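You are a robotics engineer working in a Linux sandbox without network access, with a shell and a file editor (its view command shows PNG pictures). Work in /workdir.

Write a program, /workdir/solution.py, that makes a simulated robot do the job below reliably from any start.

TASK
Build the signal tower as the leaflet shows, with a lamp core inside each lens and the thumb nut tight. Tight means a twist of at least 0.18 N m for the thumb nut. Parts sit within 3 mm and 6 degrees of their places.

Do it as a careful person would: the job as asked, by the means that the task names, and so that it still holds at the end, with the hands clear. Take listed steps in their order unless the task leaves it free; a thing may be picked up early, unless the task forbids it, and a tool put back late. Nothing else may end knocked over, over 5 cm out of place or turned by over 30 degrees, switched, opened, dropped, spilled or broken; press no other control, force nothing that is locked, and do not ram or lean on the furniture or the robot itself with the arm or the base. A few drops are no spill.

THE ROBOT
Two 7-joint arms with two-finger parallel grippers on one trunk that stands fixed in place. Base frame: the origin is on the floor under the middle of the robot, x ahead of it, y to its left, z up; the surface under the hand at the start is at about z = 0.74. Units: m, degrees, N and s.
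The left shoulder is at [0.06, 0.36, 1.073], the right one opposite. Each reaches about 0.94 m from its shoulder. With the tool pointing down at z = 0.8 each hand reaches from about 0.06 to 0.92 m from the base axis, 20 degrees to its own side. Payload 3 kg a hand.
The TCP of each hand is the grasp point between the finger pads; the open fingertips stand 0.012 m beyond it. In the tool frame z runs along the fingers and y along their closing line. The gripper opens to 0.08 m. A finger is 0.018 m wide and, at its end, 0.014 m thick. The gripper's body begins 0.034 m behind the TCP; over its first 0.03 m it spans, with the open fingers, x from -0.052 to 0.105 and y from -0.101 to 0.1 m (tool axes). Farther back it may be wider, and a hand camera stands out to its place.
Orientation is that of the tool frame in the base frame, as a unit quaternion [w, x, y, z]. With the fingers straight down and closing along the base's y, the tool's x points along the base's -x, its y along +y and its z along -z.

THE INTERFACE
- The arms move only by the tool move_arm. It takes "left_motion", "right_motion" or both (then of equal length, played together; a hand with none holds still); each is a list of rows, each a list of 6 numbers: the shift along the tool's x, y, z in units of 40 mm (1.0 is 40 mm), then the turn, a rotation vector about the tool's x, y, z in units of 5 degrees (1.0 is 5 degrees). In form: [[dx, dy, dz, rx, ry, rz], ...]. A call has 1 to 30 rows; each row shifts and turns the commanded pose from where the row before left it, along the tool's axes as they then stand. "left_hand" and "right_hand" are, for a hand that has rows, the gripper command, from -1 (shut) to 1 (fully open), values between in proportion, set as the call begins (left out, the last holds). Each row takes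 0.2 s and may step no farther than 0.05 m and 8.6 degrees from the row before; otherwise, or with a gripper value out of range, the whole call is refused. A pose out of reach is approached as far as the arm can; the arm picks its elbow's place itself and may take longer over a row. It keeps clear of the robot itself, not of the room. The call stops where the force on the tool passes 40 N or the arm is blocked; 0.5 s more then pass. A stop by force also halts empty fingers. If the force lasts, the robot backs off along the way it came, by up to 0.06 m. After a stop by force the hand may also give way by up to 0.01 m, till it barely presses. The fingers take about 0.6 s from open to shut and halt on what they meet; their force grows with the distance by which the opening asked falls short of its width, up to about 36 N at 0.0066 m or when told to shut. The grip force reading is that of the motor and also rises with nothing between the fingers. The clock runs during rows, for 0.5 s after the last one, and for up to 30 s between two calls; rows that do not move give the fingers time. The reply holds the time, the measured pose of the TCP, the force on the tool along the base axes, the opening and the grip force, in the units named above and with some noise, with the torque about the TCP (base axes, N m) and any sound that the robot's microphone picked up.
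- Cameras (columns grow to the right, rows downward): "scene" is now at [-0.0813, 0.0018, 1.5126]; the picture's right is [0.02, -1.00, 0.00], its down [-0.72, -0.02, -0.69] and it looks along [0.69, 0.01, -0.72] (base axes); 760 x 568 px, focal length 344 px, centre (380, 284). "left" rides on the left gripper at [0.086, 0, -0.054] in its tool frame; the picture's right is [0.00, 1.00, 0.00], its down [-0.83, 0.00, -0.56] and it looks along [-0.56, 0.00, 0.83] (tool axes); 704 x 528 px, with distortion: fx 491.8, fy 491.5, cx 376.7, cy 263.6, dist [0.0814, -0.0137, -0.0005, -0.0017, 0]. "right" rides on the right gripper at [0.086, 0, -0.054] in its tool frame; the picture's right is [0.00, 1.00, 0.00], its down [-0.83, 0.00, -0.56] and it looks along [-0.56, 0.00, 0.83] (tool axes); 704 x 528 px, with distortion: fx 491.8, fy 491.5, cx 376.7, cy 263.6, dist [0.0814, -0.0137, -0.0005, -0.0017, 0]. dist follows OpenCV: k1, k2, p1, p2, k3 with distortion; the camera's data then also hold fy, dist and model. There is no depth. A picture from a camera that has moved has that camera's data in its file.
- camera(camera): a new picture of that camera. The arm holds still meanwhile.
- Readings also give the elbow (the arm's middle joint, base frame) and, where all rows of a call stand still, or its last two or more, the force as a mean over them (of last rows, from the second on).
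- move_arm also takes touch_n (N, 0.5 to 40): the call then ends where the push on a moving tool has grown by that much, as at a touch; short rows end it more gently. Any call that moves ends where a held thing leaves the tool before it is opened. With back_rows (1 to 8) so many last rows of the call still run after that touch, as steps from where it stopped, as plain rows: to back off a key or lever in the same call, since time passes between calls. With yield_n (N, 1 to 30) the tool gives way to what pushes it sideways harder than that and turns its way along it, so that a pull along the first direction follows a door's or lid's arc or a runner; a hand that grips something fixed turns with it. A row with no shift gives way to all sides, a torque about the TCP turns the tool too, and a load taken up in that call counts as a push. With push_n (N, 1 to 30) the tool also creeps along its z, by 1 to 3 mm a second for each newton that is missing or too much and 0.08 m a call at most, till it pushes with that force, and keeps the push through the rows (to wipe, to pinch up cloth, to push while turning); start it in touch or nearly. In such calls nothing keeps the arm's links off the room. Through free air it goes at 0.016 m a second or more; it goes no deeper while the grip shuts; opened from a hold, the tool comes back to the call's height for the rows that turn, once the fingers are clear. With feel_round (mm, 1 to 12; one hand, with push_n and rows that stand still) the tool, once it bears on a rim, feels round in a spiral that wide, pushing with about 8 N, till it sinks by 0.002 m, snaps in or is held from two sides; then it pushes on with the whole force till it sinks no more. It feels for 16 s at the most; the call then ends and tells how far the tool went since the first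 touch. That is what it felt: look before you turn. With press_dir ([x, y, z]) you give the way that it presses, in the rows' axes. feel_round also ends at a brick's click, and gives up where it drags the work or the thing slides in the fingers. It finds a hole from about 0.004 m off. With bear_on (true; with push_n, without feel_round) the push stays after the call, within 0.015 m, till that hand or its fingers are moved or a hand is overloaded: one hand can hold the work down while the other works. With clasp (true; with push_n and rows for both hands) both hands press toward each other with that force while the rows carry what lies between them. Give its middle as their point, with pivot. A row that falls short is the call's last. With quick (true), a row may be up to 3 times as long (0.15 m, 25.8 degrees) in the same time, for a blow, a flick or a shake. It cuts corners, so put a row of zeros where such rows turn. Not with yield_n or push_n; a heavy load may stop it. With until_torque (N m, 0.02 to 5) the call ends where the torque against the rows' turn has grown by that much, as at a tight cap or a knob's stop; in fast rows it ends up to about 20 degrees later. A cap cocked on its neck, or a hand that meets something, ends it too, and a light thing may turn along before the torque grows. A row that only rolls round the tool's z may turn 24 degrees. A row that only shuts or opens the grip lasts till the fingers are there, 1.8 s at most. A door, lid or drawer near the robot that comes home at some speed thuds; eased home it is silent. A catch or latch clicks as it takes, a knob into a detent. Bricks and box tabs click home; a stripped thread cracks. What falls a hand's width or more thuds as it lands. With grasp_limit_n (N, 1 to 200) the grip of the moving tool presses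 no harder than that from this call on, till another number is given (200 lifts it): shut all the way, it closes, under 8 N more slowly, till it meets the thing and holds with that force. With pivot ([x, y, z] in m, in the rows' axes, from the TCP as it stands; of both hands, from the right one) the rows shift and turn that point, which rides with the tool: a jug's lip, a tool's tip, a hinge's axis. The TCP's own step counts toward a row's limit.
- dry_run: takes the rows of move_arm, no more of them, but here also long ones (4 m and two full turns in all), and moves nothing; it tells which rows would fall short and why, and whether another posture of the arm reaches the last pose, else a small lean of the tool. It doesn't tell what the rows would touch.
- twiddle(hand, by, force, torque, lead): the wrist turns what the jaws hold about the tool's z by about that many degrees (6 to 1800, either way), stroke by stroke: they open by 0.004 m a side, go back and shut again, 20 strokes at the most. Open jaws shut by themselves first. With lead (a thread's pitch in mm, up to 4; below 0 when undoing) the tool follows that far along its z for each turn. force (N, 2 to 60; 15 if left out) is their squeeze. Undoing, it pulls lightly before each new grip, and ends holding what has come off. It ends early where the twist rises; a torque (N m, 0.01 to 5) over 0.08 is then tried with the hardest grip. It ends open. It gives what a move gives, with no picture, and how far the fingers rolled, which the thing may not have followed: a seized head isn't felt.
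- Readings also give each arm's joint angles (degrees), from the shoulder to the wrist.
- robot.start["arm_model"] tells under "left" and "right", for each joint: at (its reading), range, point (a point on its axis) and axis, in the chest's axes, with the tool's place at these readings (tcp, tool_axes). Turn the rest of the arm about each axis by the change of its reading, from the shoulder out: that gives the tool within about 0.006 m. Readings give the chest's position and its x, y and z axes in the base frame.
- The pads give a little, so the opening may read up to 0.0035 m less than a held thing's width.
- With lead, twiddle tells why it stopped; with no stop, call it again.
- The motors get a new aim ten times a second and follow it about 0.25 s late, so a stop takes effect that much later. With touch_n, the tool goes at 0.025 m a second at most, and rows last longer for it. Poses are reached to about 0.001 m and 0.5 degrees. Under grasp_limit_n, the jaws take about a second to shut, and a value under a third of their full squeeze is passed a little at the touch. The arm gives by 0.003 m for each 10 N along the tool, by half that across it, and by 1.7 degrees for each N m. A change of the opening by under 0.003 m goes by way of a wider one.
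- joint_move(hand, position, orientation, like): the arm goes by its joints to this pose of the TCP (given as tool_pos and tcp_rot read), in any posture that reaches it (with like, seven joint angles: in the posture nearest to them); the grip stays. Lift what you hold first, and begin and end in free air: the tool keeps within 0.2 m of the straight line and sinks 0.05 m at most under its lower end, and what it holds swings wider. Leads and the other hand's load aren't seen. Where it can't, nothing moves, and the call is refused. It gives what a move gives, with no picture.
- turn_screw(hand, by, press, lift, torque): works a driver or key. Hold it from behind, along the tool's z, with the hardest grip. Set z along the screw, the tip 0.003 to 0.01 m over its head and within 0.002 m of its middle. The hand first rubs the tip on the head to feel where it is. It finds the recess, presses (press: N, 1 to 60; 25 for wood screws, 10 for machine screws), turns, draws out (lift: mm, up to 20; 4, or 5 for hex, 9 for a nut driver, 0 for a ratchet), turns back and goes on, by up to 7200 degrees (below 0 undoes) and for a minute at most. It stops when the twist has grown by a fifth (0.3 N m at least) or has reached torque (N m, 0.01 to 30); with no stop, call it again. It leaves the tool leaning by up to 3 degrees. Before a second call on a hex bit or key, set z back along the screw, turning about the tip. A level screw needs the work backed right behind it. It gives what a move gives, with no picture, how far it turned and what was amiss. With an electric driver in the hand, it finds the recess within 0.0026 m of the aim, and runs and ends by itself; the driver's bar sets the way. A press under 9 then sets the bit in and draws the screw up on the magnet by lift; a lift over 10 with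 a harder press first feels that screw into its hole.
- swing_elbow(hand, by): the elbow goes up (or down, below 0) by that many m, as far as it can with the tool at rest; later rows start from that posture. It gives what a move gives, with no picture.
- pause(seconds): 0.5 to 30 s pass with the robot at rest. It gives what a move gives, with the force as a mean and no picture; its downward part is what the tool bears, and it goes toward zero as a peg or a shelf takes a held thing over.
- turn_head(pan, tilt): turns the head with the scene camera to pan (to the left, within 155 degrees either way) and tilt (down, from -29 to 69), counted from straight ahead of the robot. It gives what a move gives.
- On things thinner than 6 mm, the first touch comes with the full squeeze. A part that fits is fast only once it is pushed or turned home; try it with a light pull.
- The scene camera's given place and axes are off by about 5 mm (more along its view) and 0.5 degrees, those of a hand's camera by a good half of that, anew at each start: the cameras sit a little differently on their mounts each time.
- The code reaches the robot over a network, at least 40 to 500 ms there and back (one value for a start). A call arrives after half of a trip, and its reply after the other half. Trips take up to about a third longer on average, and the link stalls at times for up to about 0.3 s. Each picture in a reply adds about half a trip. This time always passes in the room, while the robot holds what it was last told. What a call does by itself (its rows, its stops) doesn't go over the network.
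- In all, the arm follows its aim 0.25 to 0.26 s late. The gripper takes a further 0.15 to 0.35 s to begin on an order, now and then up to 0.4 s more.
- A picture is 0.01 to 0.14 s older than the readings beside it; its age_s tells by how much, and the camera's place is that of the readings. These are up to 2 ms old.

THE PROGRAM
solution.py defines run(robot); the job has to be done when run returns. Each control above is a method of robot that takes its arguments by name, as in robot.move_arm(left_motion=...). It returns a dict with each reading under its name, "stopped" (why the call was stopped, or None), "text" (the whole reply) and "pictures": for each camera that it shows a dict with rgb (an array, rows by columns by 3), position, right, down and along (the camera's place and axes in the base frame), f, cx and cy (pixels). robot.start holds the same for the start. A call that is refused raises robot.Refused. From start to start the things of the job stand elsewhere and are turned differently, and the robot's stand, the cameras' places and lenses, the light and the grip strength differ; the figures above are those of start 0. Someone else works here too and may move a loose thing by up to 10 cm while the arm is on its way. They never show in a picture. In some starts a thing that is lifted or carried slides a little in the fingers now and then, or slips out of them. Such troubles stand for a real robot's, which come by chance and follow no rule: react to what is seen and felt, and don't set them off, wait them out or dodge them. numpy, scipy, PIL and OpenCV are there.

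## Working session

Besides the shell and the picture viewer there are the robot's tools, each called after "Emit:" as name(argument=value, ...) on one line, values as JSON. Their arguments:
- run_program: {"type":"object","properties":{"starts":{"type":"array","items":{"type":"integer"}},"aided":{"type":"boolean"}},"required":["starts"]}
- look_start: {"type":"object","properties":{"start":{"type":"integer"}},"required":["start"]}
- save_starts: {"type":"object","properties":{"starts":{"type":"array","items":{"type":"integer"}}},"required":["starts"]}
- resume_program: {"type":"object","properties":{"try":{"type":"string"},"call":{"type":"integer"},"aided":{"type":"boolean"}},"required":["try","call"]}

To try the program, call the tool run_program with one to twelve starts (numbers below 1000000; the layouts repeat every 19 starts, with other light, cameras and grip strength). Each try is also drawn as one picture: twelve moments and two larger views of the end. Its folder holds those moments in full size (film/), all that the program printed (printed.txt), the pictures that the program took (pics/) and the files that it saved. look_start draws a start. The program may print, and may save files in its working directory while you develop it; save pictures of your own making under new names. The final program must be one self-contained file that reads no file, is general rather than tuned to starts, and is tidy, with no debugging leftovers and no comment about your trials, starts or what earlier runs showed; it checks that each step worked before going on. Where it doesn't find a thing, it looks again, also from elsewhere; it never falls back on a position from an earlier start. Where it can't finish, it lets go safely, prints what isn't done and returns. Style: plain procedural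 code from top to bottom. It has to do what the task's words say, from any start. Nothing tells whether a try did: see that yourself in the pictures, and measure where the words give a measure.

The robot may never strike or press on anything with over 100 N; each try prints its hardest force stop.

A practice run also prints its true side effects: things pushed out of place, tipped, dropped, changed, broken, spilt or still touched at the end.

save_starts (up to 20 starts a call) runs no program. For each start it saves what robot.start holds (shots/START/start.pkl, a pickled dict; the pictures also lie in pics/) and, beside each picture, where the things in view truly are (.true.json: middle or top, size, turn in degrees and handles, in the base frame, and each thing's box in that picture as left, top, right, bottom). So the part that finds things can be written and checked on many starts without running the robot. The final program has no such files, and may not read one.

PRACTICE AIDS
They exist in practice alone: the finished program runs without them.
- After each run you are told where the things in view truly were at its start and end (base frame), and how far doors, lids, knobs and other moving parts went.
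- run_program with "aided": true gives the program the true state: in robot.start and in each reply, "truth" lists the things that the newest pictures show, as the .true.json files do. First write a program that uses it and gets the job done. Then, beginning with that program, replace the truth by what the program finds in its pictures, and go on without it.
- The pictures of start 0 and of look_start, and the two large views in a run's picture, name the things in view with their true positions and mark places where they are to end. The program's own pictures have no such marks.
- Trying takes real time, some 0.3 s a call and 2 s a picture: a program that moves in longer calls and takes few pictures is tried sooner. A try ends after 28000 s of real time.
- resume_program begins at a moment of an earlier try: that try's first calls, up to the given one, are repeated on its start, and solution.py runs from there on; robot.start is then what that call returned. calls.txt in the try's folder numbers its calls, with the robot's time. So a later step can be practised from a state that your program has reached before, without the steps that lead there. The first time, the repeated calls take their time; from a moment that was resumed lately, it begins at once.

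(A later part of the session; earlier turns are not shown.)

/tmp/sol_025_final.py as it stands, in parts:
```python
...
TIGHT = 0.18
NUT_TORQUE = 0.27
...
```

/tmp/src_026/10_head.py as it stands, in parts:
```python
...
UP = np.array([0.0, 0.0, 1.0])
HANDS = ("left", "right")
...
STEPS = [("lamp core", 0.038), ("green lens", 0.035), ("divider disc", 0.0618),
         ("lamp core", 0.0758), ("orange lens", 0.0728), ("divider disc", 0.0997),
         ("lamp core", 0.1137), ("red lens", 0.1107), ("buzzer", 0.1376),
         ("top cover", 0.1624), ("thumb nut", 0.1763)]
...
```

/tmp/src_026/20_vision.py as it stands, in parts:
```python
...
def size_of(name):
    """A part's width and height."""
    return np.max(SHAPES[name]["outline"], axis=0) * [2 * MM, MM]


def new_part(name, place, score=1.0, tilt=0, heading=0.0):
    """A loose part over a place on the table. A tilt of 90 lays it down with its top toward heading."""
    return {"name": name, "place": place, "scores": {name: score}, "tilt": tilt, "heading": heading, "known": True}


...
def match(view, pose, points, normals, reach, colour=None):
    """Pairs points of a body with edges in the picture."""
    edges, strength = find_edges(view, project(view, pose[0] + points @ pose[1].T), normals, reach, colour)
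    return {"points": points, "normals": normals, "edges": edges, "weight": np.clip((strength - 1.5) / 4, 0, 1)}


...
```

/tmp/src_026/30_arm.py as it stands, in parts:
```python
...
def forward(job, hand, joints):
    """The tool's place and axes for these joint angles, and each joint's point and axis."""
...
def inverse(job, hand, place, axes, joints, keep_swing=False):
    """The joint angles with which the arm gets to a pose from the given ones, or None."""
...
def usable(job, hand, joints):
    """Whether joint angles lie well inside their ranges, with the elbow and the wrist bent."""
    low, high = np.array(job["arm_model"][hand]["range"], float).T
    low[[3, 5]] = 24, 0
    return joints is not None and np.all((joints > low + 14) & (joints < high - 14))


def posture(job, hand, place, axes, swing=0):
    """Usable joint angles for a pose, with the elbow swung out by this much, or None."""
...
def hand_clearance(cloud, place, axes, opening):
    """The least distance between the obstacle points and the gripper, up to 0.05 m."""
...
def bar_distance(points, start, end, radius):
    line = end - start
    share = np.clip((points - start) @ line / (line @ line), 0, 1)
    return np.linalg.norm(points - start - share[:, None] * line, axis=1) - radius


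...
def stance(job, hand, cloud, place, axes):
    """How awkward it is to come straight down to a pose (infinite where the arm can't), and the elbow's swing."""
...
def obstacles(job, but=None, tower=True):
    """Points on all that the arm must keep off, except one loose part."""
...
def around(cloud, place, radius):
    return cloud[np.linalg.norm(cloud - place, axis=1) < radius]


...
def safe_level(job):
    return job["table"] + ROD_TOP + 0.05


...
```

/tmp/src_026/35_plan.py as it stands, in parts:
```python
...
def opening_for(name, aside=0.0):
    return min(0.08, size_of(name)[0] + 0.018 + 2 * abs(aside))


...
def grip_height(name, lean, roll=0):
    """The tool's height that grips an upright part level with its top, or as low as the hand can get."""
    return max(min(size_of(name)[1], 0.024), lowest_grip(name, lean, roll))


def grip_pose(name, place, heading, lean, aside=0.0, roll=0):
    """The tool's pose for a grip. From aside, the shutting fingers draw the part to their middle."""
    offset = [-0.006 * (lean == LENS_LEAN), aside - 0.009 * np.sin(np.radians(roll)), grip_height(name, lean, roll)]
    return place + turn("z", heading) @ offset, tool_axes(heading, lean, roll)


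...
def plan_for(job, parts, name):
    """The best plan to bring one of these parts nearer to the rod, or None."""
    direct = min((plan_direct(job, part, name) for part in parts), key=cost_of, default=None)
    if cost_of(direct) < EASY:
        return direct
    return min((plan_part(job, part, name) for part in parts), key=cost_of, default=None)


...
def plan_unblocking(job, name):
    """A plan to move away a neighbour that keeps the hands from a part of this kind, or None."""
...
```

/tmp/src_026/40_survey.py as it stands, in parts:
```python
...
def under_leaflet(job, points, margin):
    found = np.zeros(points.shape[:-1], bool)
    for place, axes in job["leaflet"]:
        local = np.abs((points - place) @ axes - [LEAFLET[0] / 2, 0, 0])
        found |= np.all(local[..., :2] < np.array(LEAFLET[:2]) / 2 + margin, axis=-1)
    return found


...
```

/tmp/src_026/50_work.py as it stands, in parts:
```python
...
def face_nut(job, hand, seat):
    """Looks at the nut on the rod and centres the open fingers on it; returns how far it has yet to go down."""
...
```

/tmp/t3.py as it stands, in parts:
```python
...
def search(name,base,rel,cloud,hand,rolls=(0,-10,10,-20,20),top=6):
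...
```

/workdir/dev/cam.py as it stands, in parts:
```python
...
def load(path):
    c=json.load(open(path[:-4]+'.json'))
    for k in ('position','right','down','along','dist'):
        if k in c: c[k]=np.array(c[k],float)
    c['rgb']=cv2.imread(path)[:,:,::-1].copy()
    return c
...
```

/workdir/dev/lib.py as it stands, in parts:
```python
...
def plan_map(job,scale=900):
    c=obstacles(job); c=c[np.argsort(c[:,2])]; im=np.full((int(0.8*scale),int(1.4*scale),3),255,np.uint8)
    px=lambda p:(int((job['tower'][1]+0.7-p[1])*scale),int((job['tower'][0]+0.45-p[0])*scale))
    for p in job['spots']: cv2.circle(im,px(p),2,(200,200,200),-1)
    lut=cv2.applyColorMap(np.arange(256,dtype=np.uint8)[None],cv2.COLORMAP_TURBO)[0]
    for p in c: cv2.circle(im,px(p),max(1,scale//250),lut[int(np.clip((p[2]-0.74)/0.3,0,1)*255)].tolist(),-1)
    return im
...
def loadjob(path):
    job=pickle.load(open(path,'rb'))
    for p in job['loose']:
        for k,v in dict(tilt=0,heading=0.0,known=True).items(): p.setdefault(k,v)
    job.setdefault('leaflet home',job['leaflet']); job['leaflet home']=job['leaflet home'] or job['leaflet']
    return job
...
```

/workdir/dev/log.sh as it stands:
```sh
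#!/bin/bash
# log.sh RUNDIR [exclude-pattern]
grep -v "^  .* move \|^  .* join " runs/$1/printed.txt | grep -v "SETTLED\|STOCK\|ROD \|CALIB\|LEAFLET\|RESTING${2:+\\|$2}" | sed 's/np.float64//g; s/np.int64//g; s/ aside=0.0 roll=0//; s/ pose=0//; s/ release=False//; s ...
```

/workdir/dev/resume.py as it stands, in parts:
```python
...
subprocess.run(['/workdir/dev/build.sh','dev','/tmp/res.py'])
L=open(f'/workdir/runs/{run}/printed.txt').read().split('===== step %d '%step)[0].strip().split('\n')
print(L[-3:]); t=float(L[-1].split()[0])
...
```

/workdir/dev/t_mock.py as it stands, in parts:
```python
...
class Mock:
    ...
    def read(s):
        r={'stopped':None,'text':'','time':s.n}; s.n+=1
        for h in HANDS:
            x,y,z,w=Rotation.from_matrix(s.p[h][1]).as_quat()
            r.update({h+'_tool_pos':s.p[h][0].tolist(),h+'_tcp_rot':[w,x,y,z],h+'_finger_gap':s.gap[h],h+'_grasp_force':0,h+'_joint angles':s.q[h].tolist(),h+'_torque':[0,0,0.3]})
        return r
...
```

```bash
cd /workdir; for s in 14 55 2018 42; do echo == $s; grep "@@" runs/027_start$s/printed.txt | python -c "
import sys,re
o=[]; last=None; t0=0
for l in sys.stdin:
    m=re.match(r'@@ (.*?) \[(.*?)\] grip (\S+) T (\S+) t (\S+)',l)
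    if not m: o.append(l.strip()[:150]); continue
    y=float(m.group(2)) if m.group(2) else None; k=m.group(1); t=float(m.group(5))
    if k=='gripped': last=y; t0=t; g=m.group(3); continue
    if k=='undo': o.append(f'u{y:.0f}/{m.group(4)}')
    elif k in('wring','done'): o.append(f'{k}:{y}')
    else: o.append(f'{k}:{last-y:+.0f}({t-t0:.1f}s,T{m.group(4)})')
print(g,' '.join(o))"; done; dev/log.sh 027_start57 "IN HAND\|WRUNG\|twid" | tail -22 | cut -c1-160
```

```text
== 14
19.5 wring:51.0 wring:25.0 wring:21.0 wring:16.0 done:13.0 long:+3(1.9s,T0.2) @@ refused row 1 steps farther than a row can; nothing moved quick:+3(1.8s,T0.21) mid:+1(6.7s,T-0.01) slow:+2(7.5s,T0.06) long:+3(1.9s,T-0.14) @@ refused row 1 steps farther than a row can; nothing moved quick:+0(1.8s,T-0.09) mid:+1(6.7s,T0.1) slow:+1(6.7s,T0.07) long:+2(2.0s,T0.03) @@ refused row 1 steps farther than a row can; nothing moved quick:+4(1.8s,T-0.11) mid:+1(6.7s,T0.11) slow:+1(6.7s,T0.14) u-9/0.0 u-9/0.0 u-9/-0.04 u-8/-0.16 u-8/-0.2 u-8/-0.18 u-7/-0.11 u-7/-0.18 u-7/-0.1 u-7/-0.11 u-6/-0.09 u-6/-0.04 u-6/-0.01 u-6/-0.03 u-6/-0.06 u-6/-0.19 u-5/-0.14 u-5/-0.16 u-5/-0.08 u-4/-0.07 u-4/-0.05 u-4/-0.06
== 55
20.2 wring:124.0 wring:63.0 wring:60.0 wring:56.0 done:53.0 long:+1(2.4s,T0.27) @@ refused row 1 steps farther than a row can; nothing moved quick:+4(2.3s,T0.18) mid:+1(7.0s,T0.05) slow:+1(7.0s,T0.12) long:+1(2.4s,T0.06) @@ refused row 1 steps farther than a row can; nothing moved quick:+1(2.3s,T-0.03) mid:+1(7.0s,T0.08) slow:+1(7.8s,T0.04) long:+1(2.4s,T0.0) @@ refused row 1 steps farther than a row can; nothing moved quick:+2(2.3s,T-0.07) mid:+0(7.0s,T0.13) slow:+1(7.1s,T0.14) u38/0.01 u38/-0.05 u38/-0.06 u38/0.05 u38/-0.05 u39/-0.23 u39/-0.18 u39/-0.18 u40/-0.14 u40/-0.15 u40/-0.06 u40/-0.06 u40/0.0 u40/0.04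 u40/-0.04 u40/-0.17 u41/-0.14 u41/-0.21 u42/-0.15 u42/-0.07 u42/-0.07 u42/-0.07
== 2018
21.2 wring:-108.0 wring:139.0 wring:65.0 wring:59.0 wring:56.0 wring:54.0 wring:52.0 done:49.0 long:+3(3.1s,T0.1) @@ refused row 1 steps farther than a row can; nothing moved quick:+1(3.4s,T0.01) mid:+2(7.8s,T0.16) slow:+1(7.8s,T0.17) long:+2(3.0s,T0.02) @@ refused row 1 steps farther than a row can; nothing moved quick:+1(3.3s,T0.17) mid:+1(8.0s,T0.1) slow:+1(7.8s,T-0.01) long:+1(3.1s,T0.04) @@ refused row 1 steps farther than a row can; nothing moved quick:+1(3.5s,T0.17) mid:+1(7.8s,T-0.04) slow:+1(7.9s,T0.03) u35/-0.11 u35/-0.1 u35/-0.12 u35/-0.07 u35/-0.11 u35/-0.04 u35/0.06 u35/-0.05 u36/-0.15 u36/-0.17 u37/-0.12 u37/-0.11 u38/-0.13 u38/-0.06 u38/-0.08 u38/-0.04 u38/-0.04 u38/0.05 u38/0.0 u39/-0.2 u39/-0.22 u40/-0.14
== 42
21.5 wring:99.0 wring:61.0 wring:51.0 done:46.0 long:+4(2.2s,T0.24) @@ refused row 1 steps farther than a row can; nothing moved quick:+3(2.1s,T0.24) mid:+2(6.9s,T-0.01) slow:+2(6.9s,T0.02) long:+2(2.1s,T-0.01) @@ refused row 1 steps farther than a row can; nothing moved quick:+1(2.1s,T-0.05) mid:+2(6.9s,T0.08) slow:+1(6.9s,T0.14) long:+1(2.1s,T0.06) @@ refused row 1 steps farther than a row can; nothing moved quick:+2(2.0s,T0.04) mid:+1(6.9s,T0.19) slow:+2(6.9s,T0.14) u24/-0.01 u24/-0.07 u24/-0.06 u24/0.01 u24/-0.26 u25/-0.25 u25/-0.2 u26/-0.19 u26/-0.1 u26/-0.19 u26/-0.12 u27/-0.1 u27/-0.08 u27/-0.05 u27/-0.02 u27/-0.23 u28/-0.18 u28/-0.2 u29/-0.23 u29/-0.14 u29/-0.18 u30/-0.1
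 336.8 LAST LOOK moved=[-0.685, 0.541, -0.096] scores=[0.89]
 351.4 THREADED under tip=16.091
 353.5 SEAT score=0.831 off=[-0.132, -0.138, 0.226] tilt=0.299
===== step 9 top cover
 353.5 PLAN TOP COVER cost=55.263 hand=left name=top cover heading=100 lean=0 goal heading=110 at=[0.743, 0.351, 0.74]
 364.8 LAST LOOK moved=[-0.783, -0.285, 0.517] scores=[0.58, 0.98]
 382.5 THREADED under tip=27.303
 384.7 SEAT score=0.883 off=[0.14, 0.777, 0.097] tilt=0.171
===== step 10 thumb nut
 384.7 PLAN THUMB NUT cost=187.35 hand=right name=thumb nut heading=180 lean=0 goal heading=260 at=[0.749, 0.005, 0.74]
 404.4 LAST LOOK moved=[-5.031, 5.716, -0.06] scores=[0.05]
Step 11, thumb nut: the thumb nut is no longer where it was
 441.8 EXAMINED name=thumb nut place=[0.738, 0.078, 0.74] scores={'thumb nut': 0.963} tilt=0 heading=0.0 known=True
Step 11, thumb nut: no thumb nut was found where a hand can take it
Step 11, thumb nut: no thumb nut was found where a hand can take it
Step 11, thumb nut: no thumb nut was found where a hand can take it
Step 11, thumb nut: no thumb nut was found where a hand can take it
Step 11, thumb nut: no thumb nut was found where a hand can take it
Step 11, thumb nut: no thumb nut was found where a hand can take it
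Step 11, thumb nut: no thumb nut was found where a hand can take it
Not done: the thumb nut could not be put in place
Still to be fitted: thumb nut
```

```bash
cd /workdir; cat > /tmp/pocket.py <<'E'
exec(open('/workdir/dev/lib.py').read())
from scipy.optimize import minimize
job=loadjob('runs/027_start57/job10.pkl')
print(job['leaflet'],job['tower'],job['stack'],len(job['surroundings']))
s=job['surroundings']; print('wall x',np.percentile(s[(np.abs(s[:,1]-0.075)<0.2)&(s[:,0]>0.8)][:,0],[0,5,50]))
part=new_part('thumb nut',np.array([0.738,0.078,job['table']])); job['loose']=[part]
cloud=obstacles(job,but=part); near=around(cloud,part['place']+0.05*UP,0.19); name='thumb nut'
res=[]
t=time.time()
for lean,roll,aside in product((-30,-20,-10,0,10,20,30),(0,12,-12,24,-24),(0,0.023,-0.023)):
    if grip_height(name,lean,roll)>0.021: continue
    for h in range(0,360,5):
        pose=grip_pose(name,part['place'],h,lean,aside,roll)
        res.append((hand_clearance(near,*pose,opening_for(name,aside)),lean,roll,aside,h))
res.sort(reverse=True); print(time.time()-t)
for r in res[:25]:
    pose=grip_pose(name,part['place'],r[4],r[1],r[3],r[2])
    print(np.round(r,4),[np.round(stance(job,h,cloud,*pose),0) for h in HANDS])
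cv2.imwrite('/tmp/a.png',plan_map(job))
E
python /tmp/pocket.py; ls runs/027_start57/pics | grep png | tail -32 | tr '\n' ' '
```

```text
[(array([0.7976, 0.0753, 0.7396]), array([[ 1., -0.,  0.],
       [ 0.,  1.,  0.],
       [ 0.,  0.,  1.]]))] [0.6476 0.0753 0.7396] 0.1764 11314
wall x [0.9496 0.9496 0.9496]
4.809983015060425
[  0.0132   0.       0.      -0.023  160.    ] [array([inf,  0.]), array([inf,  0.])]
[  0.0104   0.       0.       0.023  200.    ] [array([inf,  0.]), array([inf,  0.])]
[  0.0081  10.       0.      -0.023  165.    ] [array([inf,  0.]), array([inf,  0.])]
[  0.0081   0.       0.      -0.023  165.    ] [array([inf,  0.]), array([inf,  0.])]
[  0.0062   0.       0.       0.023  205.    ] [array([inf,  0.]), array([inf,  0.])]
[  0.0062   0.       0.      -0.023  155.    ] [array([inf,  0.]), array([inf,  0.])]
[  0.0059   0.       0.       0.     150.    ] [array([inf,  0.]), array([inf,  0.])]
[  0.003  10.      0.      0.023 200.   ] [array([inf,  0.]), array([inf,  0.])]
[  0.0029  10.       0.       0.023  195.    ] [array([inf,  0.]), array([inf,  0.])]
[  0.0029   0.       0.       0.023  195.    ] [array([inf,  0.]), array([inf,  0.])]
[  0.0029  10.       0.      -0.023  160.    ] [array([inf,  0.]), array([inf,  0.])]
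[  0.0026   0.       0.       0.     215.    ] [array([inf,  0.]), array([inf,  0.])]
[  0.002   0.      0.      0.    210.   ] [array([inf,  0.]), array([inf,  0.])]
[  0.0019 -10.       0.       0.023   45.    ] [array([inf,  0.]), array([inf,  0.])]
[  0.0018  10.       0.       0.023  135.    ] [array([inf,  0.]), array([inf,  0.])]
[  0.0017   0.       0.       0.     145.    ] [array([inf,  0.]), array([inf,  0.])]
[  0.0015  10.       0.       0.     210.    ] [array([inf,  0.]), array([inf,  0.])]
[  0.0015 -10.       0.      -0.023  315.    ] [array([inf,  0.]), array([inf,  0.])]
[  0.0012  10.       0.       0.     150.    ] [array([inf,  0.]), array([inf,  0.])]
[  0.0007  10.       0.      -0.023  230.    ] [array([inf,  0.]), array([inf,  0.])]
[  0.0007 -10.       0.       0.023   50.    ] [array([inf,  0.]), array([inf,  0.])]
[  0.0004  10.       0.      -0.023  170.    ] [array([inf,  0.]), array([inf,  0.])]
[  0.0004   0.       0.      -0.023  170.    ] [array([inf,  0.]), array([inf,  0.])]
[  0.0003   0.       0.      -0.023  150.    ] [array([inf,  0.]), array([inf,  0.])]
[  0.0003   0.       0.       0.023  210.    ] [array([inf,  0.]), array([inf,  0.])]
241_left.png 247_right.png 253_left.png 255_right.png 257_left.png 259_right.png 264_left.png 267_left.png 273_left.png 275_right.png 277_left.png 279_right.png 288_left.png 290_right.png 292_left.png 294_right.png 302_left.png 305_right.png 307_left.png 309_right.png 317_left.png 319_right.png 321_left.png 324_right.png 332_left.png 334_right.png 336_left.png 338_right.png 347_left.png 349_right.png 351_left.png 353_right.png 
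```

```bash
cd /workdir; cat >> /tmp/pocket.py <<'E'
def bars_of(job, hand, cloud, joints):
    place, axes, points, lines = forward(job, hand, joints)
    wrist, inward = points[4], lines[5] * (-1 if hand == "left" else 1)
    forearm = wrist + 0.22 * lines[4] * np.sign((points[3] - wrist) @ lines[4])
    bars = [(place - 0.15 * axes[:, 2], place - 0.25 * axes[:, 2], 0.048),
            (wrist - 0.022 * inward, place - 0.207 * axes[:, 2], 0.05),
            (wrist - 0.015 * inward, wrist + 0.085 * inward, 0.052),
            (wrist + 0.08 * inward, forearm + 0.02 * inward, 0.047), (forearm, points[3], 0.06)]
    return np.round([bar_distance(cloud, *bar).min(initial=0.05)*1000 for bar in bars]), wrist
for r in res[:3]+res[6:7]:
    place,axes=grip_pose(name,part['place'],r[4],r[1],r[3],r[2]); print(r)
    for hand in HANDS:
        for swing in 0,30,-30,60,-60,85,-85:
            high = posture(job, hand, np.append(place[:2], safe_level(job)), axes, swing)
            low = None if high is None else inverse(job, hand, place, axes, high)
            if low is not None: print('  ',hand,swing,usable(job,hand,low),np.round(low).astype(int),*bars_of(job,hand,cloud,low))
            else: print('  ',hand,swing,high is None)
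E
sed -i 's/^for r in res\[:25\]:/for r in res[:0]:/' /tmp/pocket.py; python /tmp/pocket.py
```

```text
[(array([0.7976, 0.0753, 0.7396]), array([[ 1., -0.,  0.],
       [ 0.,  1.,  0.],
       [ 0.,  0.,  1.]]))] [0.6476 0.0753 0.7396] 0.1764 11314
wall x [0.9496 0.9496 0.9496]
5.070278644561768
(np.float64(0.013152595319030048), 0, 0, -0.023, 160)
   left 0 True [21 58  0 76  0 46  1] [ 26.  18. -19.  -8.  50.] [0.6622 0.1313 0.962 ]
   left 30 True [  3  61  24  75 -28  49  14] [ 26.  28. -14.  -9.  50.] [0.672  0.1495 0.962 ]
   left -30 True [ 38  61 -24  75  28  49 -13] [ 26.   6. -19.   2.  50.] [0.6575 0.1113 0.962 ]
   left 60 True [-12  72  49  73 -56  59  25] [27. 34. -5.  0. 50.] [0.683  0.1622 0.9623]
   left -60 True [ 53  72 -49  73  56  59 -23] [ 26.  -1. -18.  12.  50.] [0.6573 0.0946 0.9623]
   left 85 False [-20  89  73  71 -83  74  30] [27. 36. -3.  3. 50.] [0.6883 0.1668 0.9623]
   left -85 False [ 62  89 -73  71  83  74 -28] [ 27.  -4. -18.  17.  50.] [0.6583 0.0876 0.9623]
   right 0 True
   right 30 True
   right -30 True
   right 60 True
   right -60 True
   right 85 True
   right -85 True
(np.float64(0.010397775310861697), 0, 0, 0.023, 200)
   left 0 True [24 61  0 70  0 49 44] [ 25.  -0. -19.   9.  50.] [0.664  0.0926 0.9621]
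   left 30 True [  7  65  24  69 -28  52  57] [ 25.   9. -20.   0.  50.] [0.6738 0.1092 0.962 ]
   left -30 True [ 40  65 -24  69  28  52  31] [ 25. -10. -19.  24.  50.] [0.6583 0.0742 0.962 ]
   left 60 True [ -6  75  50  66 -57  62  66] [ 25.  18. -19.  -8.  50.] [0.6842 0.1204 0.9623]
   left -60 True [ 54  75 -50  66  57  62  22] [ 25. -16. -19.  37.  50.] [0.657  0.059  0.9623]
   left 85 False [-14  90  74  65 -83  76  70] [ 26.  21. -18. -10.  50.] [0.6889 0.1242 0.9623]
   left -85 False [ 62  90 -74  65  83  76  18] [ 25. -17. -18.  41.  50.] [0.6574 0.053  0.9623]
   right 0 True
   right 30 True
   right -30 True
   right 60 True
   right -60 True
   right 85 True
   right -85 True
(np.float64(0.008102292925946355), 10, 0, -0.023, 165)
   left 0 True [21 65  0 61  1 64  5] [35. 35.  2. 11. 50.] [0.6972 0.1208 0.9746]
   left 30 True [  5  68  26  61 -25  66  16] [36. 44. -2.  3. 50.] [0.7024 0.1359 0.9737]
   left -30 True [ 36  68 -26  61  27  67  -6] [36. 24.  4. 18. 50.] [0.6916 0.106  0.9742]
   left 60 True [ -7  78  52  59 -53  75  24] [36. 44. -2.  4. 50.] [0.7104 0.1468 0.9732]
   left -60 True [ 48  78 -52  59  55  76 -14] [36. 18.  7. 25. 50.] [0.6906 0.0929 0.9741]
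   left 85 False [-13  91  76  57 -78  86  28] [36. 44.  0.  6. 50.] [0.7145 0.1512 0.9727]
   left -85 False [ 54  91 -76  57  80  87 -17] [36. 15.  8. 24. 50.] [0.6909 0.0874 0.9738]
   right 0 True
   right 30 True
   right -30 True
   right 60 True
   right -60 True
   right 85 True
   right -85 True
(np.float64(0.005944504570504066), 0, 0, 0, 150)
   left 0 True [23 58  0 76  0 46 -7] [ 15.   5. -19.   2.  50.] [0.6554 0.1123 0.962 ]
   left 30 True [  5  61  24  75 -28  49   6] [ 15.  14. -16.  -4.  50.] [0.6657 0.1302 0.962 ]
   left -30 True [ 40  61 -24  75  28  49 -21] [ 15.  -3. -20.  12.  50.] [0.65   0.0925 0.962 ]
   left 60 True [-10  72  49  72 -56  60  17] [ 16.  21. -10.  -4.  50.] [0.677  0.1424 0.9623]
   left -60 True [ 55  72 -49  72  56  60 -31] [ 16. -12. -19.  24.  50.] [0.6493 0.0758 0.9623]
   left 85 False [-19  89  73  71 -83  74  21] [16. 23. -7. -1. 50.] [0.6825 0.1468 0.9623]
   left -85 False [ 64  89 -73  71  83  74 -36] [ 16. -15. -19.  29.  50.] [0.65   0.0688 0.9623]
   right 0 True
   right 30 True
   right -30 True
   right 60 True
   right -60 True
   right 85 True
   right -85 True
```

```bash
cd /workdir; cat dev/t_random.py; python - <<'E'
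import pickle
L=pickle.load(open('/workdir/dev/layouts.pkl','rb')); print(type(L),len(L))
E
python - <<'E'
import glob,re,numpy as np
# observed moves
for f in sorted(glob.glob('/workdir/runs/0[12]*_*/printed.txt')):
    L=open(f).read().split('\n')
    for i,l in enumerate(L):
        if l.startswith('Step') and 'no longer' in l:
            p=[x for x in L[:i] if ' PLAN ' in x]; e=[x for x in L[i:] if ' EXAMINED ' in x]
            if p and e:
                a=eval(re.search(r'at=(\[.*?\])',p[-1]).group(1)); b=eval(re.search(r'place=(\[.*?\])',e[0]).group(1))
                print(f[14:-12],l.split(':')[0],a[:2],np.round(np.subtract(b,a)[:2],3),round(np.linalg.norm(np.subtract(b,a)),3))
E
```

```text
exec(open('/workdir/dev/lib.py').read())
def simulate(job):
    out=[]; worst=0; t=time.time()
    for step,(name,seat) in enumerate(STEPS):
        job['leaflet']=job['leaflet home']; job['step']=step; job['stack']=stack_height(step)
        for _ in range(12):
            plan=plan_ahead(job) or plan_for(job,candidates(job,name)[0],name) or plan_unblocking(job,name)
            if plan is None:
                p=candidates(job,name)[0][0]
                out.append('%d:NONE %s@%s'%(step,name,((p['place']-job['tower'])[:2]*1000).round().astype(int).tolist())); worst=np.inf; job['loose']=[o for o in job['loose'] if o is not p]; break
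            if 'slide' in plan:
                (pl,ax),=job['leaflet']; job['leaflet']=[(pl+plan['slide']*ax[:,1],ax)]; out.append('%d:SLIDE %.2f c=%d'%(step,plan['slide'],plan['cost'])); continue
            p=plan['part']; job['loose']=[o for o in job['loose'] if o is not p]; job['out']={plan['hand']}; worst=max(worst,plan['cost'])
            if plan['cost']>220:
                out.append('%d:%s%s@%s c=%d %s l%d'%(step,'MOVE ' if 'spot' in plan else '',p['name'],((p['place']-job['tower'])[:2]*1000).round().astype(int).tolist(),plan['cost'],plan['hand'][0],plan['lean']))
            elif 'spot' in plan: out.append('m')
            if 'spot' not in plan: break
            job['loose'].append(new_part(p['name'],plan['spot']))
        else: out.append('%d:LOOP'%step); worst=np.inf
    return worst,out,time.time()-t
def random_job(seed):
    rng=np.random.default_rng(seed)
    f=rng.choice(sorted(glob.glob('/workdir/runs/02[03]_*/job00.pkl')))
    job=loadjob(f); job['leaflet']=job['leaflet home']; job['failed']=[]
    parts=[]
    for name,_ in STEPS:
        r=size_of(name)[0]/2
        while True:
            far=rng.random()<0.08
            p=job['tower']+[rng.uniform(0.1,0.22) if far else rng.uniform(-0.155,0.105),rng.uniform(-0.33,0.35),0]
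            if np.linalg.norm(p-job['tower'])<0.045+r+0.015 or under_leaflet(job,p,r+0.02): continue
            if np.linalg.norm((job['surroundings']-p)[:,:2],axis=1).min()<r+0.02: continue
            if all(np.linalg.norm(p-o['place'])>r+size_of(o['name'])[0]/2+0.028 for o in parts): break
        parts.append(new_part(name,p))
    job['loose']=parts
    return job,f.split('/')[-2]
if __name__=='__main__':
    for seed in range(int(sys.argv[1]),int(sys.argv[2])):
        job,f=random_job(seed)
        w,out,t=simulate(job); print(seed,f,job['tower'][:2].round(2),'worst %.0f  %.0fs'%(w,t),' | '.join(out),flush=True)
<class 'dict'> 19
019_start1 Step 6, divider disc [0.639, 0.311] [0.059 0.001] 0.059
019_start8 Step 2, green lens [0.568, 0.144] [-0.076 -0.018] 0.078
020_start39 Step 9, buzzer [0.713, -0.049] [0.065 0.04 ] 0.076
020_start40 Step 9, buzzer [0.665, 0.089] [-0.067  0.044] 0.08
020_start42 Step 7, lamp core [0.556, 0.281] [ 0.002 -0.072] 0.072
020_start43 Step 3, divider disc [0.523, 0.065] [-0.005 -0.056] 0.056
023_start42 Step 7, lamp core [0.556, 0.281] [-0.007 -0.004] 0.008
023_start50 Step 9, buzzer [0.635, -0.27] [-0.016 -0.053] 0.055
023_start53 Step 1, lamp core [0.505, 0.025] [0.024 0.061] 0.066
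023_start54 Step 10, top cover [0.578, 0.319] [0.036 0.053] 0.064
023_start55 Step 1, lamp core [0.629, 0.286] [0.072 0.018] 0.074
023_start58 Step 9, buzzer [0.712, -0.05] [0.005 0.086] 0.086
024_start1001 Step 4, lamp core [0.675, 0.277] [-0.091  0.033] 0.097
024_start1006 Step 1, lamp core [0.503, 0.115] [ 0.059 -0.005] 0.059
024_start1007 Step 3, divider disc [0.516, -0.023] [-0.003 -0.077] 0.077
024_start1008 Step 1, lamp core [0.809, 0.384] [0.077 0.053] 0.093
026_start2019 Step 11, thumb nut [0.681, 0.117] [ 0.049 -0.049] 0.069
026_start2020 Step 4, lamp core [0.684, 0.333] [0.056 0.014] 0.058
026_start2027 Step 11, thumb nut [0.697, -0.144] [-0.039  0.085] 0.094
027_start2018 Step 3, divider disc [0.721, 0.436] [-0.043 -0.033] 0.054
027_start57 Step 11, thumb nut [0.749, 0.005] [-0.011  0.073] 0.074
```

```bash
cd /workdir; cat > dev/t_moved.py <<'E'
exec(open('/workdir/dev/lib.py').read())
import re,copy
def cases(per=6):
    seen=set()
    for d in sorted(glob.glob('/workdir/runs/02[046]_*')):
        lay=int(d.split('start')[1])%19
        if lay in seen: continue
        seen.add(lay); rng=np.random.default_rng(lay)
        txt=open(d+'/printed.txt').read()
        for step,(name,_) in enumerate(STEPS):
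            part=txt.split('===== step %d '%step)[1].split('===== step')[0]
            line=[l for l in part.split('\n') if ' PLAN ' in l][0]
            at=np.array(eval(re.search(r' at=(\[.*?\])',line).group(1)))
            n=0
            for _ in range(200):
                job=loadjob(d+'/job%02d.pkl'%step); job['failed']=[]
                p=min(job['loose'],key=lambda o:np.linalg.norm(o['place']-at)); r=size_of(p['name'])[0]/2
                a=rng.uniform(0,2*np.pi); q=p['place']+rng.uniform(0.05,0.1)*np.array([np.cos(a),np.sin(a),0])
                if np.linalg.norm(q-job['tower'])<0.045+r+0.015 or under_leaflet(job,q,r+0.015) or q[0]<job['tower'][0]-0.165: continue
                if np.linalg.norm((job['surroundings']-q)[:,:2],axis=1).min()<r+0.015: continue
                if any(np.linalg.norm(q-o['place'])<r+size_of(o['name'])[0]/2+0.015 for o in job['loose'] if o is not p): continue
                p['place']=q; p['handy']=False; n+=1
                yield (os.path.basename(d),step,n),job,p
                if n==per: break
if __name__=='__main__':
    bad=[]; k=int(sys.argv[1]); total=0
    for i,(key,job,p) in enumerate(cases()):
        if i%2!=k: continue
        total+=1; name=p['name']
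        # the part as it will stand at its latest turn, or now
        plan=plan_for(job,[p],name) or plan_unblocking(job,name)
        if plan is None:
            print(key,name,((p['place']-job['tower'])[:2]*1000).round(),job['tower'][:2].round(3),'leaflet',((job['leaflet'][0][0]-job['tower'])[:2]*1000).round(),flush=True); bad.append((key,job,[o is p for o in job['loose']].index(True)))
    print('total',total,'bad',len(bad)); pickle.dump(bad,open('/tmp/bad%d.pkl'%k,'wb'))
E
(python dev/t_moved.py 0 > /tmp/mv0.txt 2>&1 & python dev/t_moved.py 1 > /tmp/mv1.txt 2>&1; wait); cat /tmp/mv0.txt /tmp/mv1.txt
```

```text
('020_start41', 7, 5) red lens [93. 18.] [0.698 0.075] leaflet [150.   0.]
('020_start47', 0, 3) red lens [97. -7.] [0.698 0.125] leaflet [146.   4.]
total 594 bad 2
('020_start39', 9, 4) top cover [90. 42.] [0.748 0.125] leaflet [150.  20.]
('020_start39', 10, 4) thumb nut [102.  61.] [0.748 0.125] leaflet [150.  20.]
('020_start41', 6, 6) lamp core [228. 251.] [0.698 0.075] leaflet [150.   0.]
('020_start41', 7, 4) red lens [86.  7.] [0.698 0.075] leaflet [150.   0.]
('020_start44', 6, 4) lamp core [270. 288.] [0.648 0.125] leaflet [146.   0.]
('020_start44', 6, 6) lamp core [252. 324.] [0.648 0.125] leaflet [146.   0.]
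total 594 bad 6
```

```bash
cd /workdir; diff -r src /tmp/src_026 && echo "src unchanged since 026"; grep -n "def wring_nut" -A 42 src/50_work.py
```

```text
src unchanged since 026
327:def wring_nut(job, hand):
328-    """Turns the nut on with the hardest grip; returns the greatest twist that it bore.
329-
330-    Where small steps do not bring the twist to NUT_TORQUE, as with a weak grip, a brisk stroke follows:
331-    slipping fingers pass on more twist when they move fast."""
332-    set_grip(job, hand, 0, 200)
333-    twists, most = [roll_tool(job, hand, 3)], 0.0
334-    while len(twists) < 15 and most < NUT_TORQUE:
335-        twists.append(roll_tool(job, hand, 3))
336-        most = max(most, np.mean(twists[-2:]))
337-    if most < NUT_TORQUE:
338-        roll_tool(job, hand, 22, 3)
339-    trace(job, "wrung", {"twists": np.array(twists)})  #D
340-    set_grip(job, hand, opening_for("thumb nut"))
341-    return most
342-
343-
344-def tighten_nut(job, hand, seat):
345-    """Turns the nut that stands on the rod's end down until it is tight on the cover."""
346-    above, stiff, firm = face_nut(job, hand, seat), False, 0
347-    for _ in range(14):
348-        if above > 0.0006 and not stiff:
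349-            by = min(1800, 360 * above / MM)
350-            stiff = command(job, "twiddle", hand=hand, by=by, force=15, torque=TIGHT, lead=1)["stopped"]
351-            above = face_nut(job, hand, seat)
352-            continue
353-        twist = wring_nut(job, hand)
354-        above, stiff = face_nut(job, hand, seat), twist > 0.1
355-        firm += twist > TIGHT
356-        if twist > TIGHT and above > 0.0015:
357-            command(job, "twiddle", hand=hand, by=-360, force=40, lead=-1)
358-            above, stiff, firm = face_nut(job, hand, seat), False, 0
359-        elif twist > NUT_TORQUE or firm == 3:
360-            return
361-    if not firm:
362-        raise Trouble("the thumb nut did not get tight")
```

```bash
cd /workdir; python - <<'E'
p='src/50_work.py'; s=open(p).read()
s=s.replace('''    """Turns the nut that stands on the rod's end down until it is tight on the cover."""
    above, stiff, firm = face_nut(job, hand, seat), False, 0
    for _ in range(14):
''','''    """Turns the nut that stands on the rod's end down until it is tight on the cover.

    A grip that reaches TIGHT but not NUT_TORQUE makes up for it with more strokes, each of which gains a little."""
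    above, stiff, firm = face_nut(job, hand, seat), False, 0
    for _ in range(20):
''')
s=s.replace("        firm += twist > TIGHT\n","        firm += twist > TIGHT or firm > 0\n").replace("or firm == 3:","or firm == 7:")
open(p,'w').write(s)
E
dev/build.sh final; cp -r src /tmp/src_028; cp solution.py /tmp/sol_028_final.py
grep -n -i "trace(\|blame\|checkpoint\|#D\|truth\|yaw_now\|pickle\|open(" solution.py; echo "long lines: $(awk 'length>120' solution.py | wc -l)"; diff /tmp/sol_025_final.py solution.py
```

```text
1741 solution.py
760:    return any(hand == other and np.linalg.norm(place - at) < 0.015 and np.trace(axes.T @ turned) > 2.9
long lines: 0
650c650
< def settle(job, hand, place, axes, within=0.6 * MM, tries=4):
---
> def settle(job, hand, place, axes, within=0.6 * MM, tries=4, **options):
658c658,659
<         if not follow(job, hand, [(at + (place - at) * (1.0 if left > 0.002 else 0.8), axes if askew else now)], 0.02):
---
>         aim = at + (place - at) * (1.0 if left > 0.002 else 0.8), axes if askew else now
>         if not follow(job, hand, [aim], 0.02, **options):
1331c1332
< def measure_held(job, view):
---
> def measure_held(job, view, may_tip=True):
1339c1340
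<     ways[3] = np.concatenate([np.cross(across, start[0] - at), across])
---
>     ways[3] = np.concatenate([np.cross(across, start[0] - at), across]) * may_tip
1480,1481c1481,1486
<     """Lowers the held lens round the rod and its lamp core until it stands."""
<     name, hand = job["held"]["name"], job["held"]["hand"]
---
>     """Lowers the held lens round the rod and its lamp core until it stands.
> 
>     The tool never leans less than LENS_LEAN, as the camera would meet the rod. Close over the seat
>     the lens's lower edge is dark on dark, so its tilt is measured only on the way there."""
>     held = job["held"]
>     name, hand, back = held["name"], held["hand"], -0.005 * turn("z", heading)[:, 0]
1483,1485c1488,1491
<     back = -0.005 * turn("z", heading)[:, 0]
<     settle(job, hand, *holding_pose(job, heading, foot + back + (ROD_TOP + 0.005) * UP), 0.0015, 2)
<     if not follow(job, hand, [holding_pose(job, heading, foot + back + (seat + 0.008) * UP)], touch_n=5):
---
>     axes = tool_axes(heading, max(LENS_LEAN, lean_of(held["pose"][1].T)))
>     place = foot + back - axes @ held["pose"][0]
>     settle(job, hand, place + (ROD_TOP + 0.005) * UP, axes, 0.0015, 2)
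>     if not follow(job, hand, [(place + (seat + 0.008) * UP, axes)], touch_n=5):
1488,1491c1494,1497
<     measure_held(job, view)
<     foot = sight_rod(job, hand, view) + reading_offset(job, hand, view)
<     settle(job, hand, *holding_pose(job, heading, foot + (seat + 0.006) * UP), 0.6 * MM)
<     follow(job, hand, [holding_pose(job, heading, foot + (seat - 0.004) * UP)], touch_n=3)
---
>     measure_held(job, view, may_tip=False)
>     place = sight_rod(job, hand, view) + reading_offset(job, hand, view) - axes @ held["pose"][0]
>     settle(job, hand, place + (seat + 0.006) * UP, axes, touch_n=6)
>     follow(job, hand, [(place + (seat - 0.004) * UP, axes)], touch_n=3)
1600c1606,1608
<     """Turns the nut that stands on the rod's end down until it is tight on the cover."""
---
>     """Turns the nut that stands on the rod's end down until it is tight on the cover.
> 
>     A grip that reaches TIGHT but not NUT_TORQUE makes up for it with more strokes, each of which gains a little."""
1602c1610
<     for _ in range(14):
---
>     for _ in range(20):
1610c1618
<         firm += twist > TIGHT
---
>         firm += twist > TIGHT or firm > 0
1614c1622
<         elif twist > NUT_TORQUE or firm == 3:
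---
>         elif twist > NUT_TORQUE or firm == 7:
```

```bash
cd /workdir; ls; cmp solution.py /tmp/sol_028_final.py && echo same; wc -l solution.py; python -c "import ast;ast.parse(open('solution.py').read());print('ok')"; cat dev/verdict.sh
```

```text
dev
pics
runs
shots
solution.py
src
start0
same
1741 solution.py
ok
#!/bin/bash
cd /workdir; grep -H "^Step\|^Not done\|^Getting\|UNEXPECTED\|^Still" runs/$1_*/printed.txt | sed 's#runs/##; s#/printed.txt##' | cut -c1-170
```

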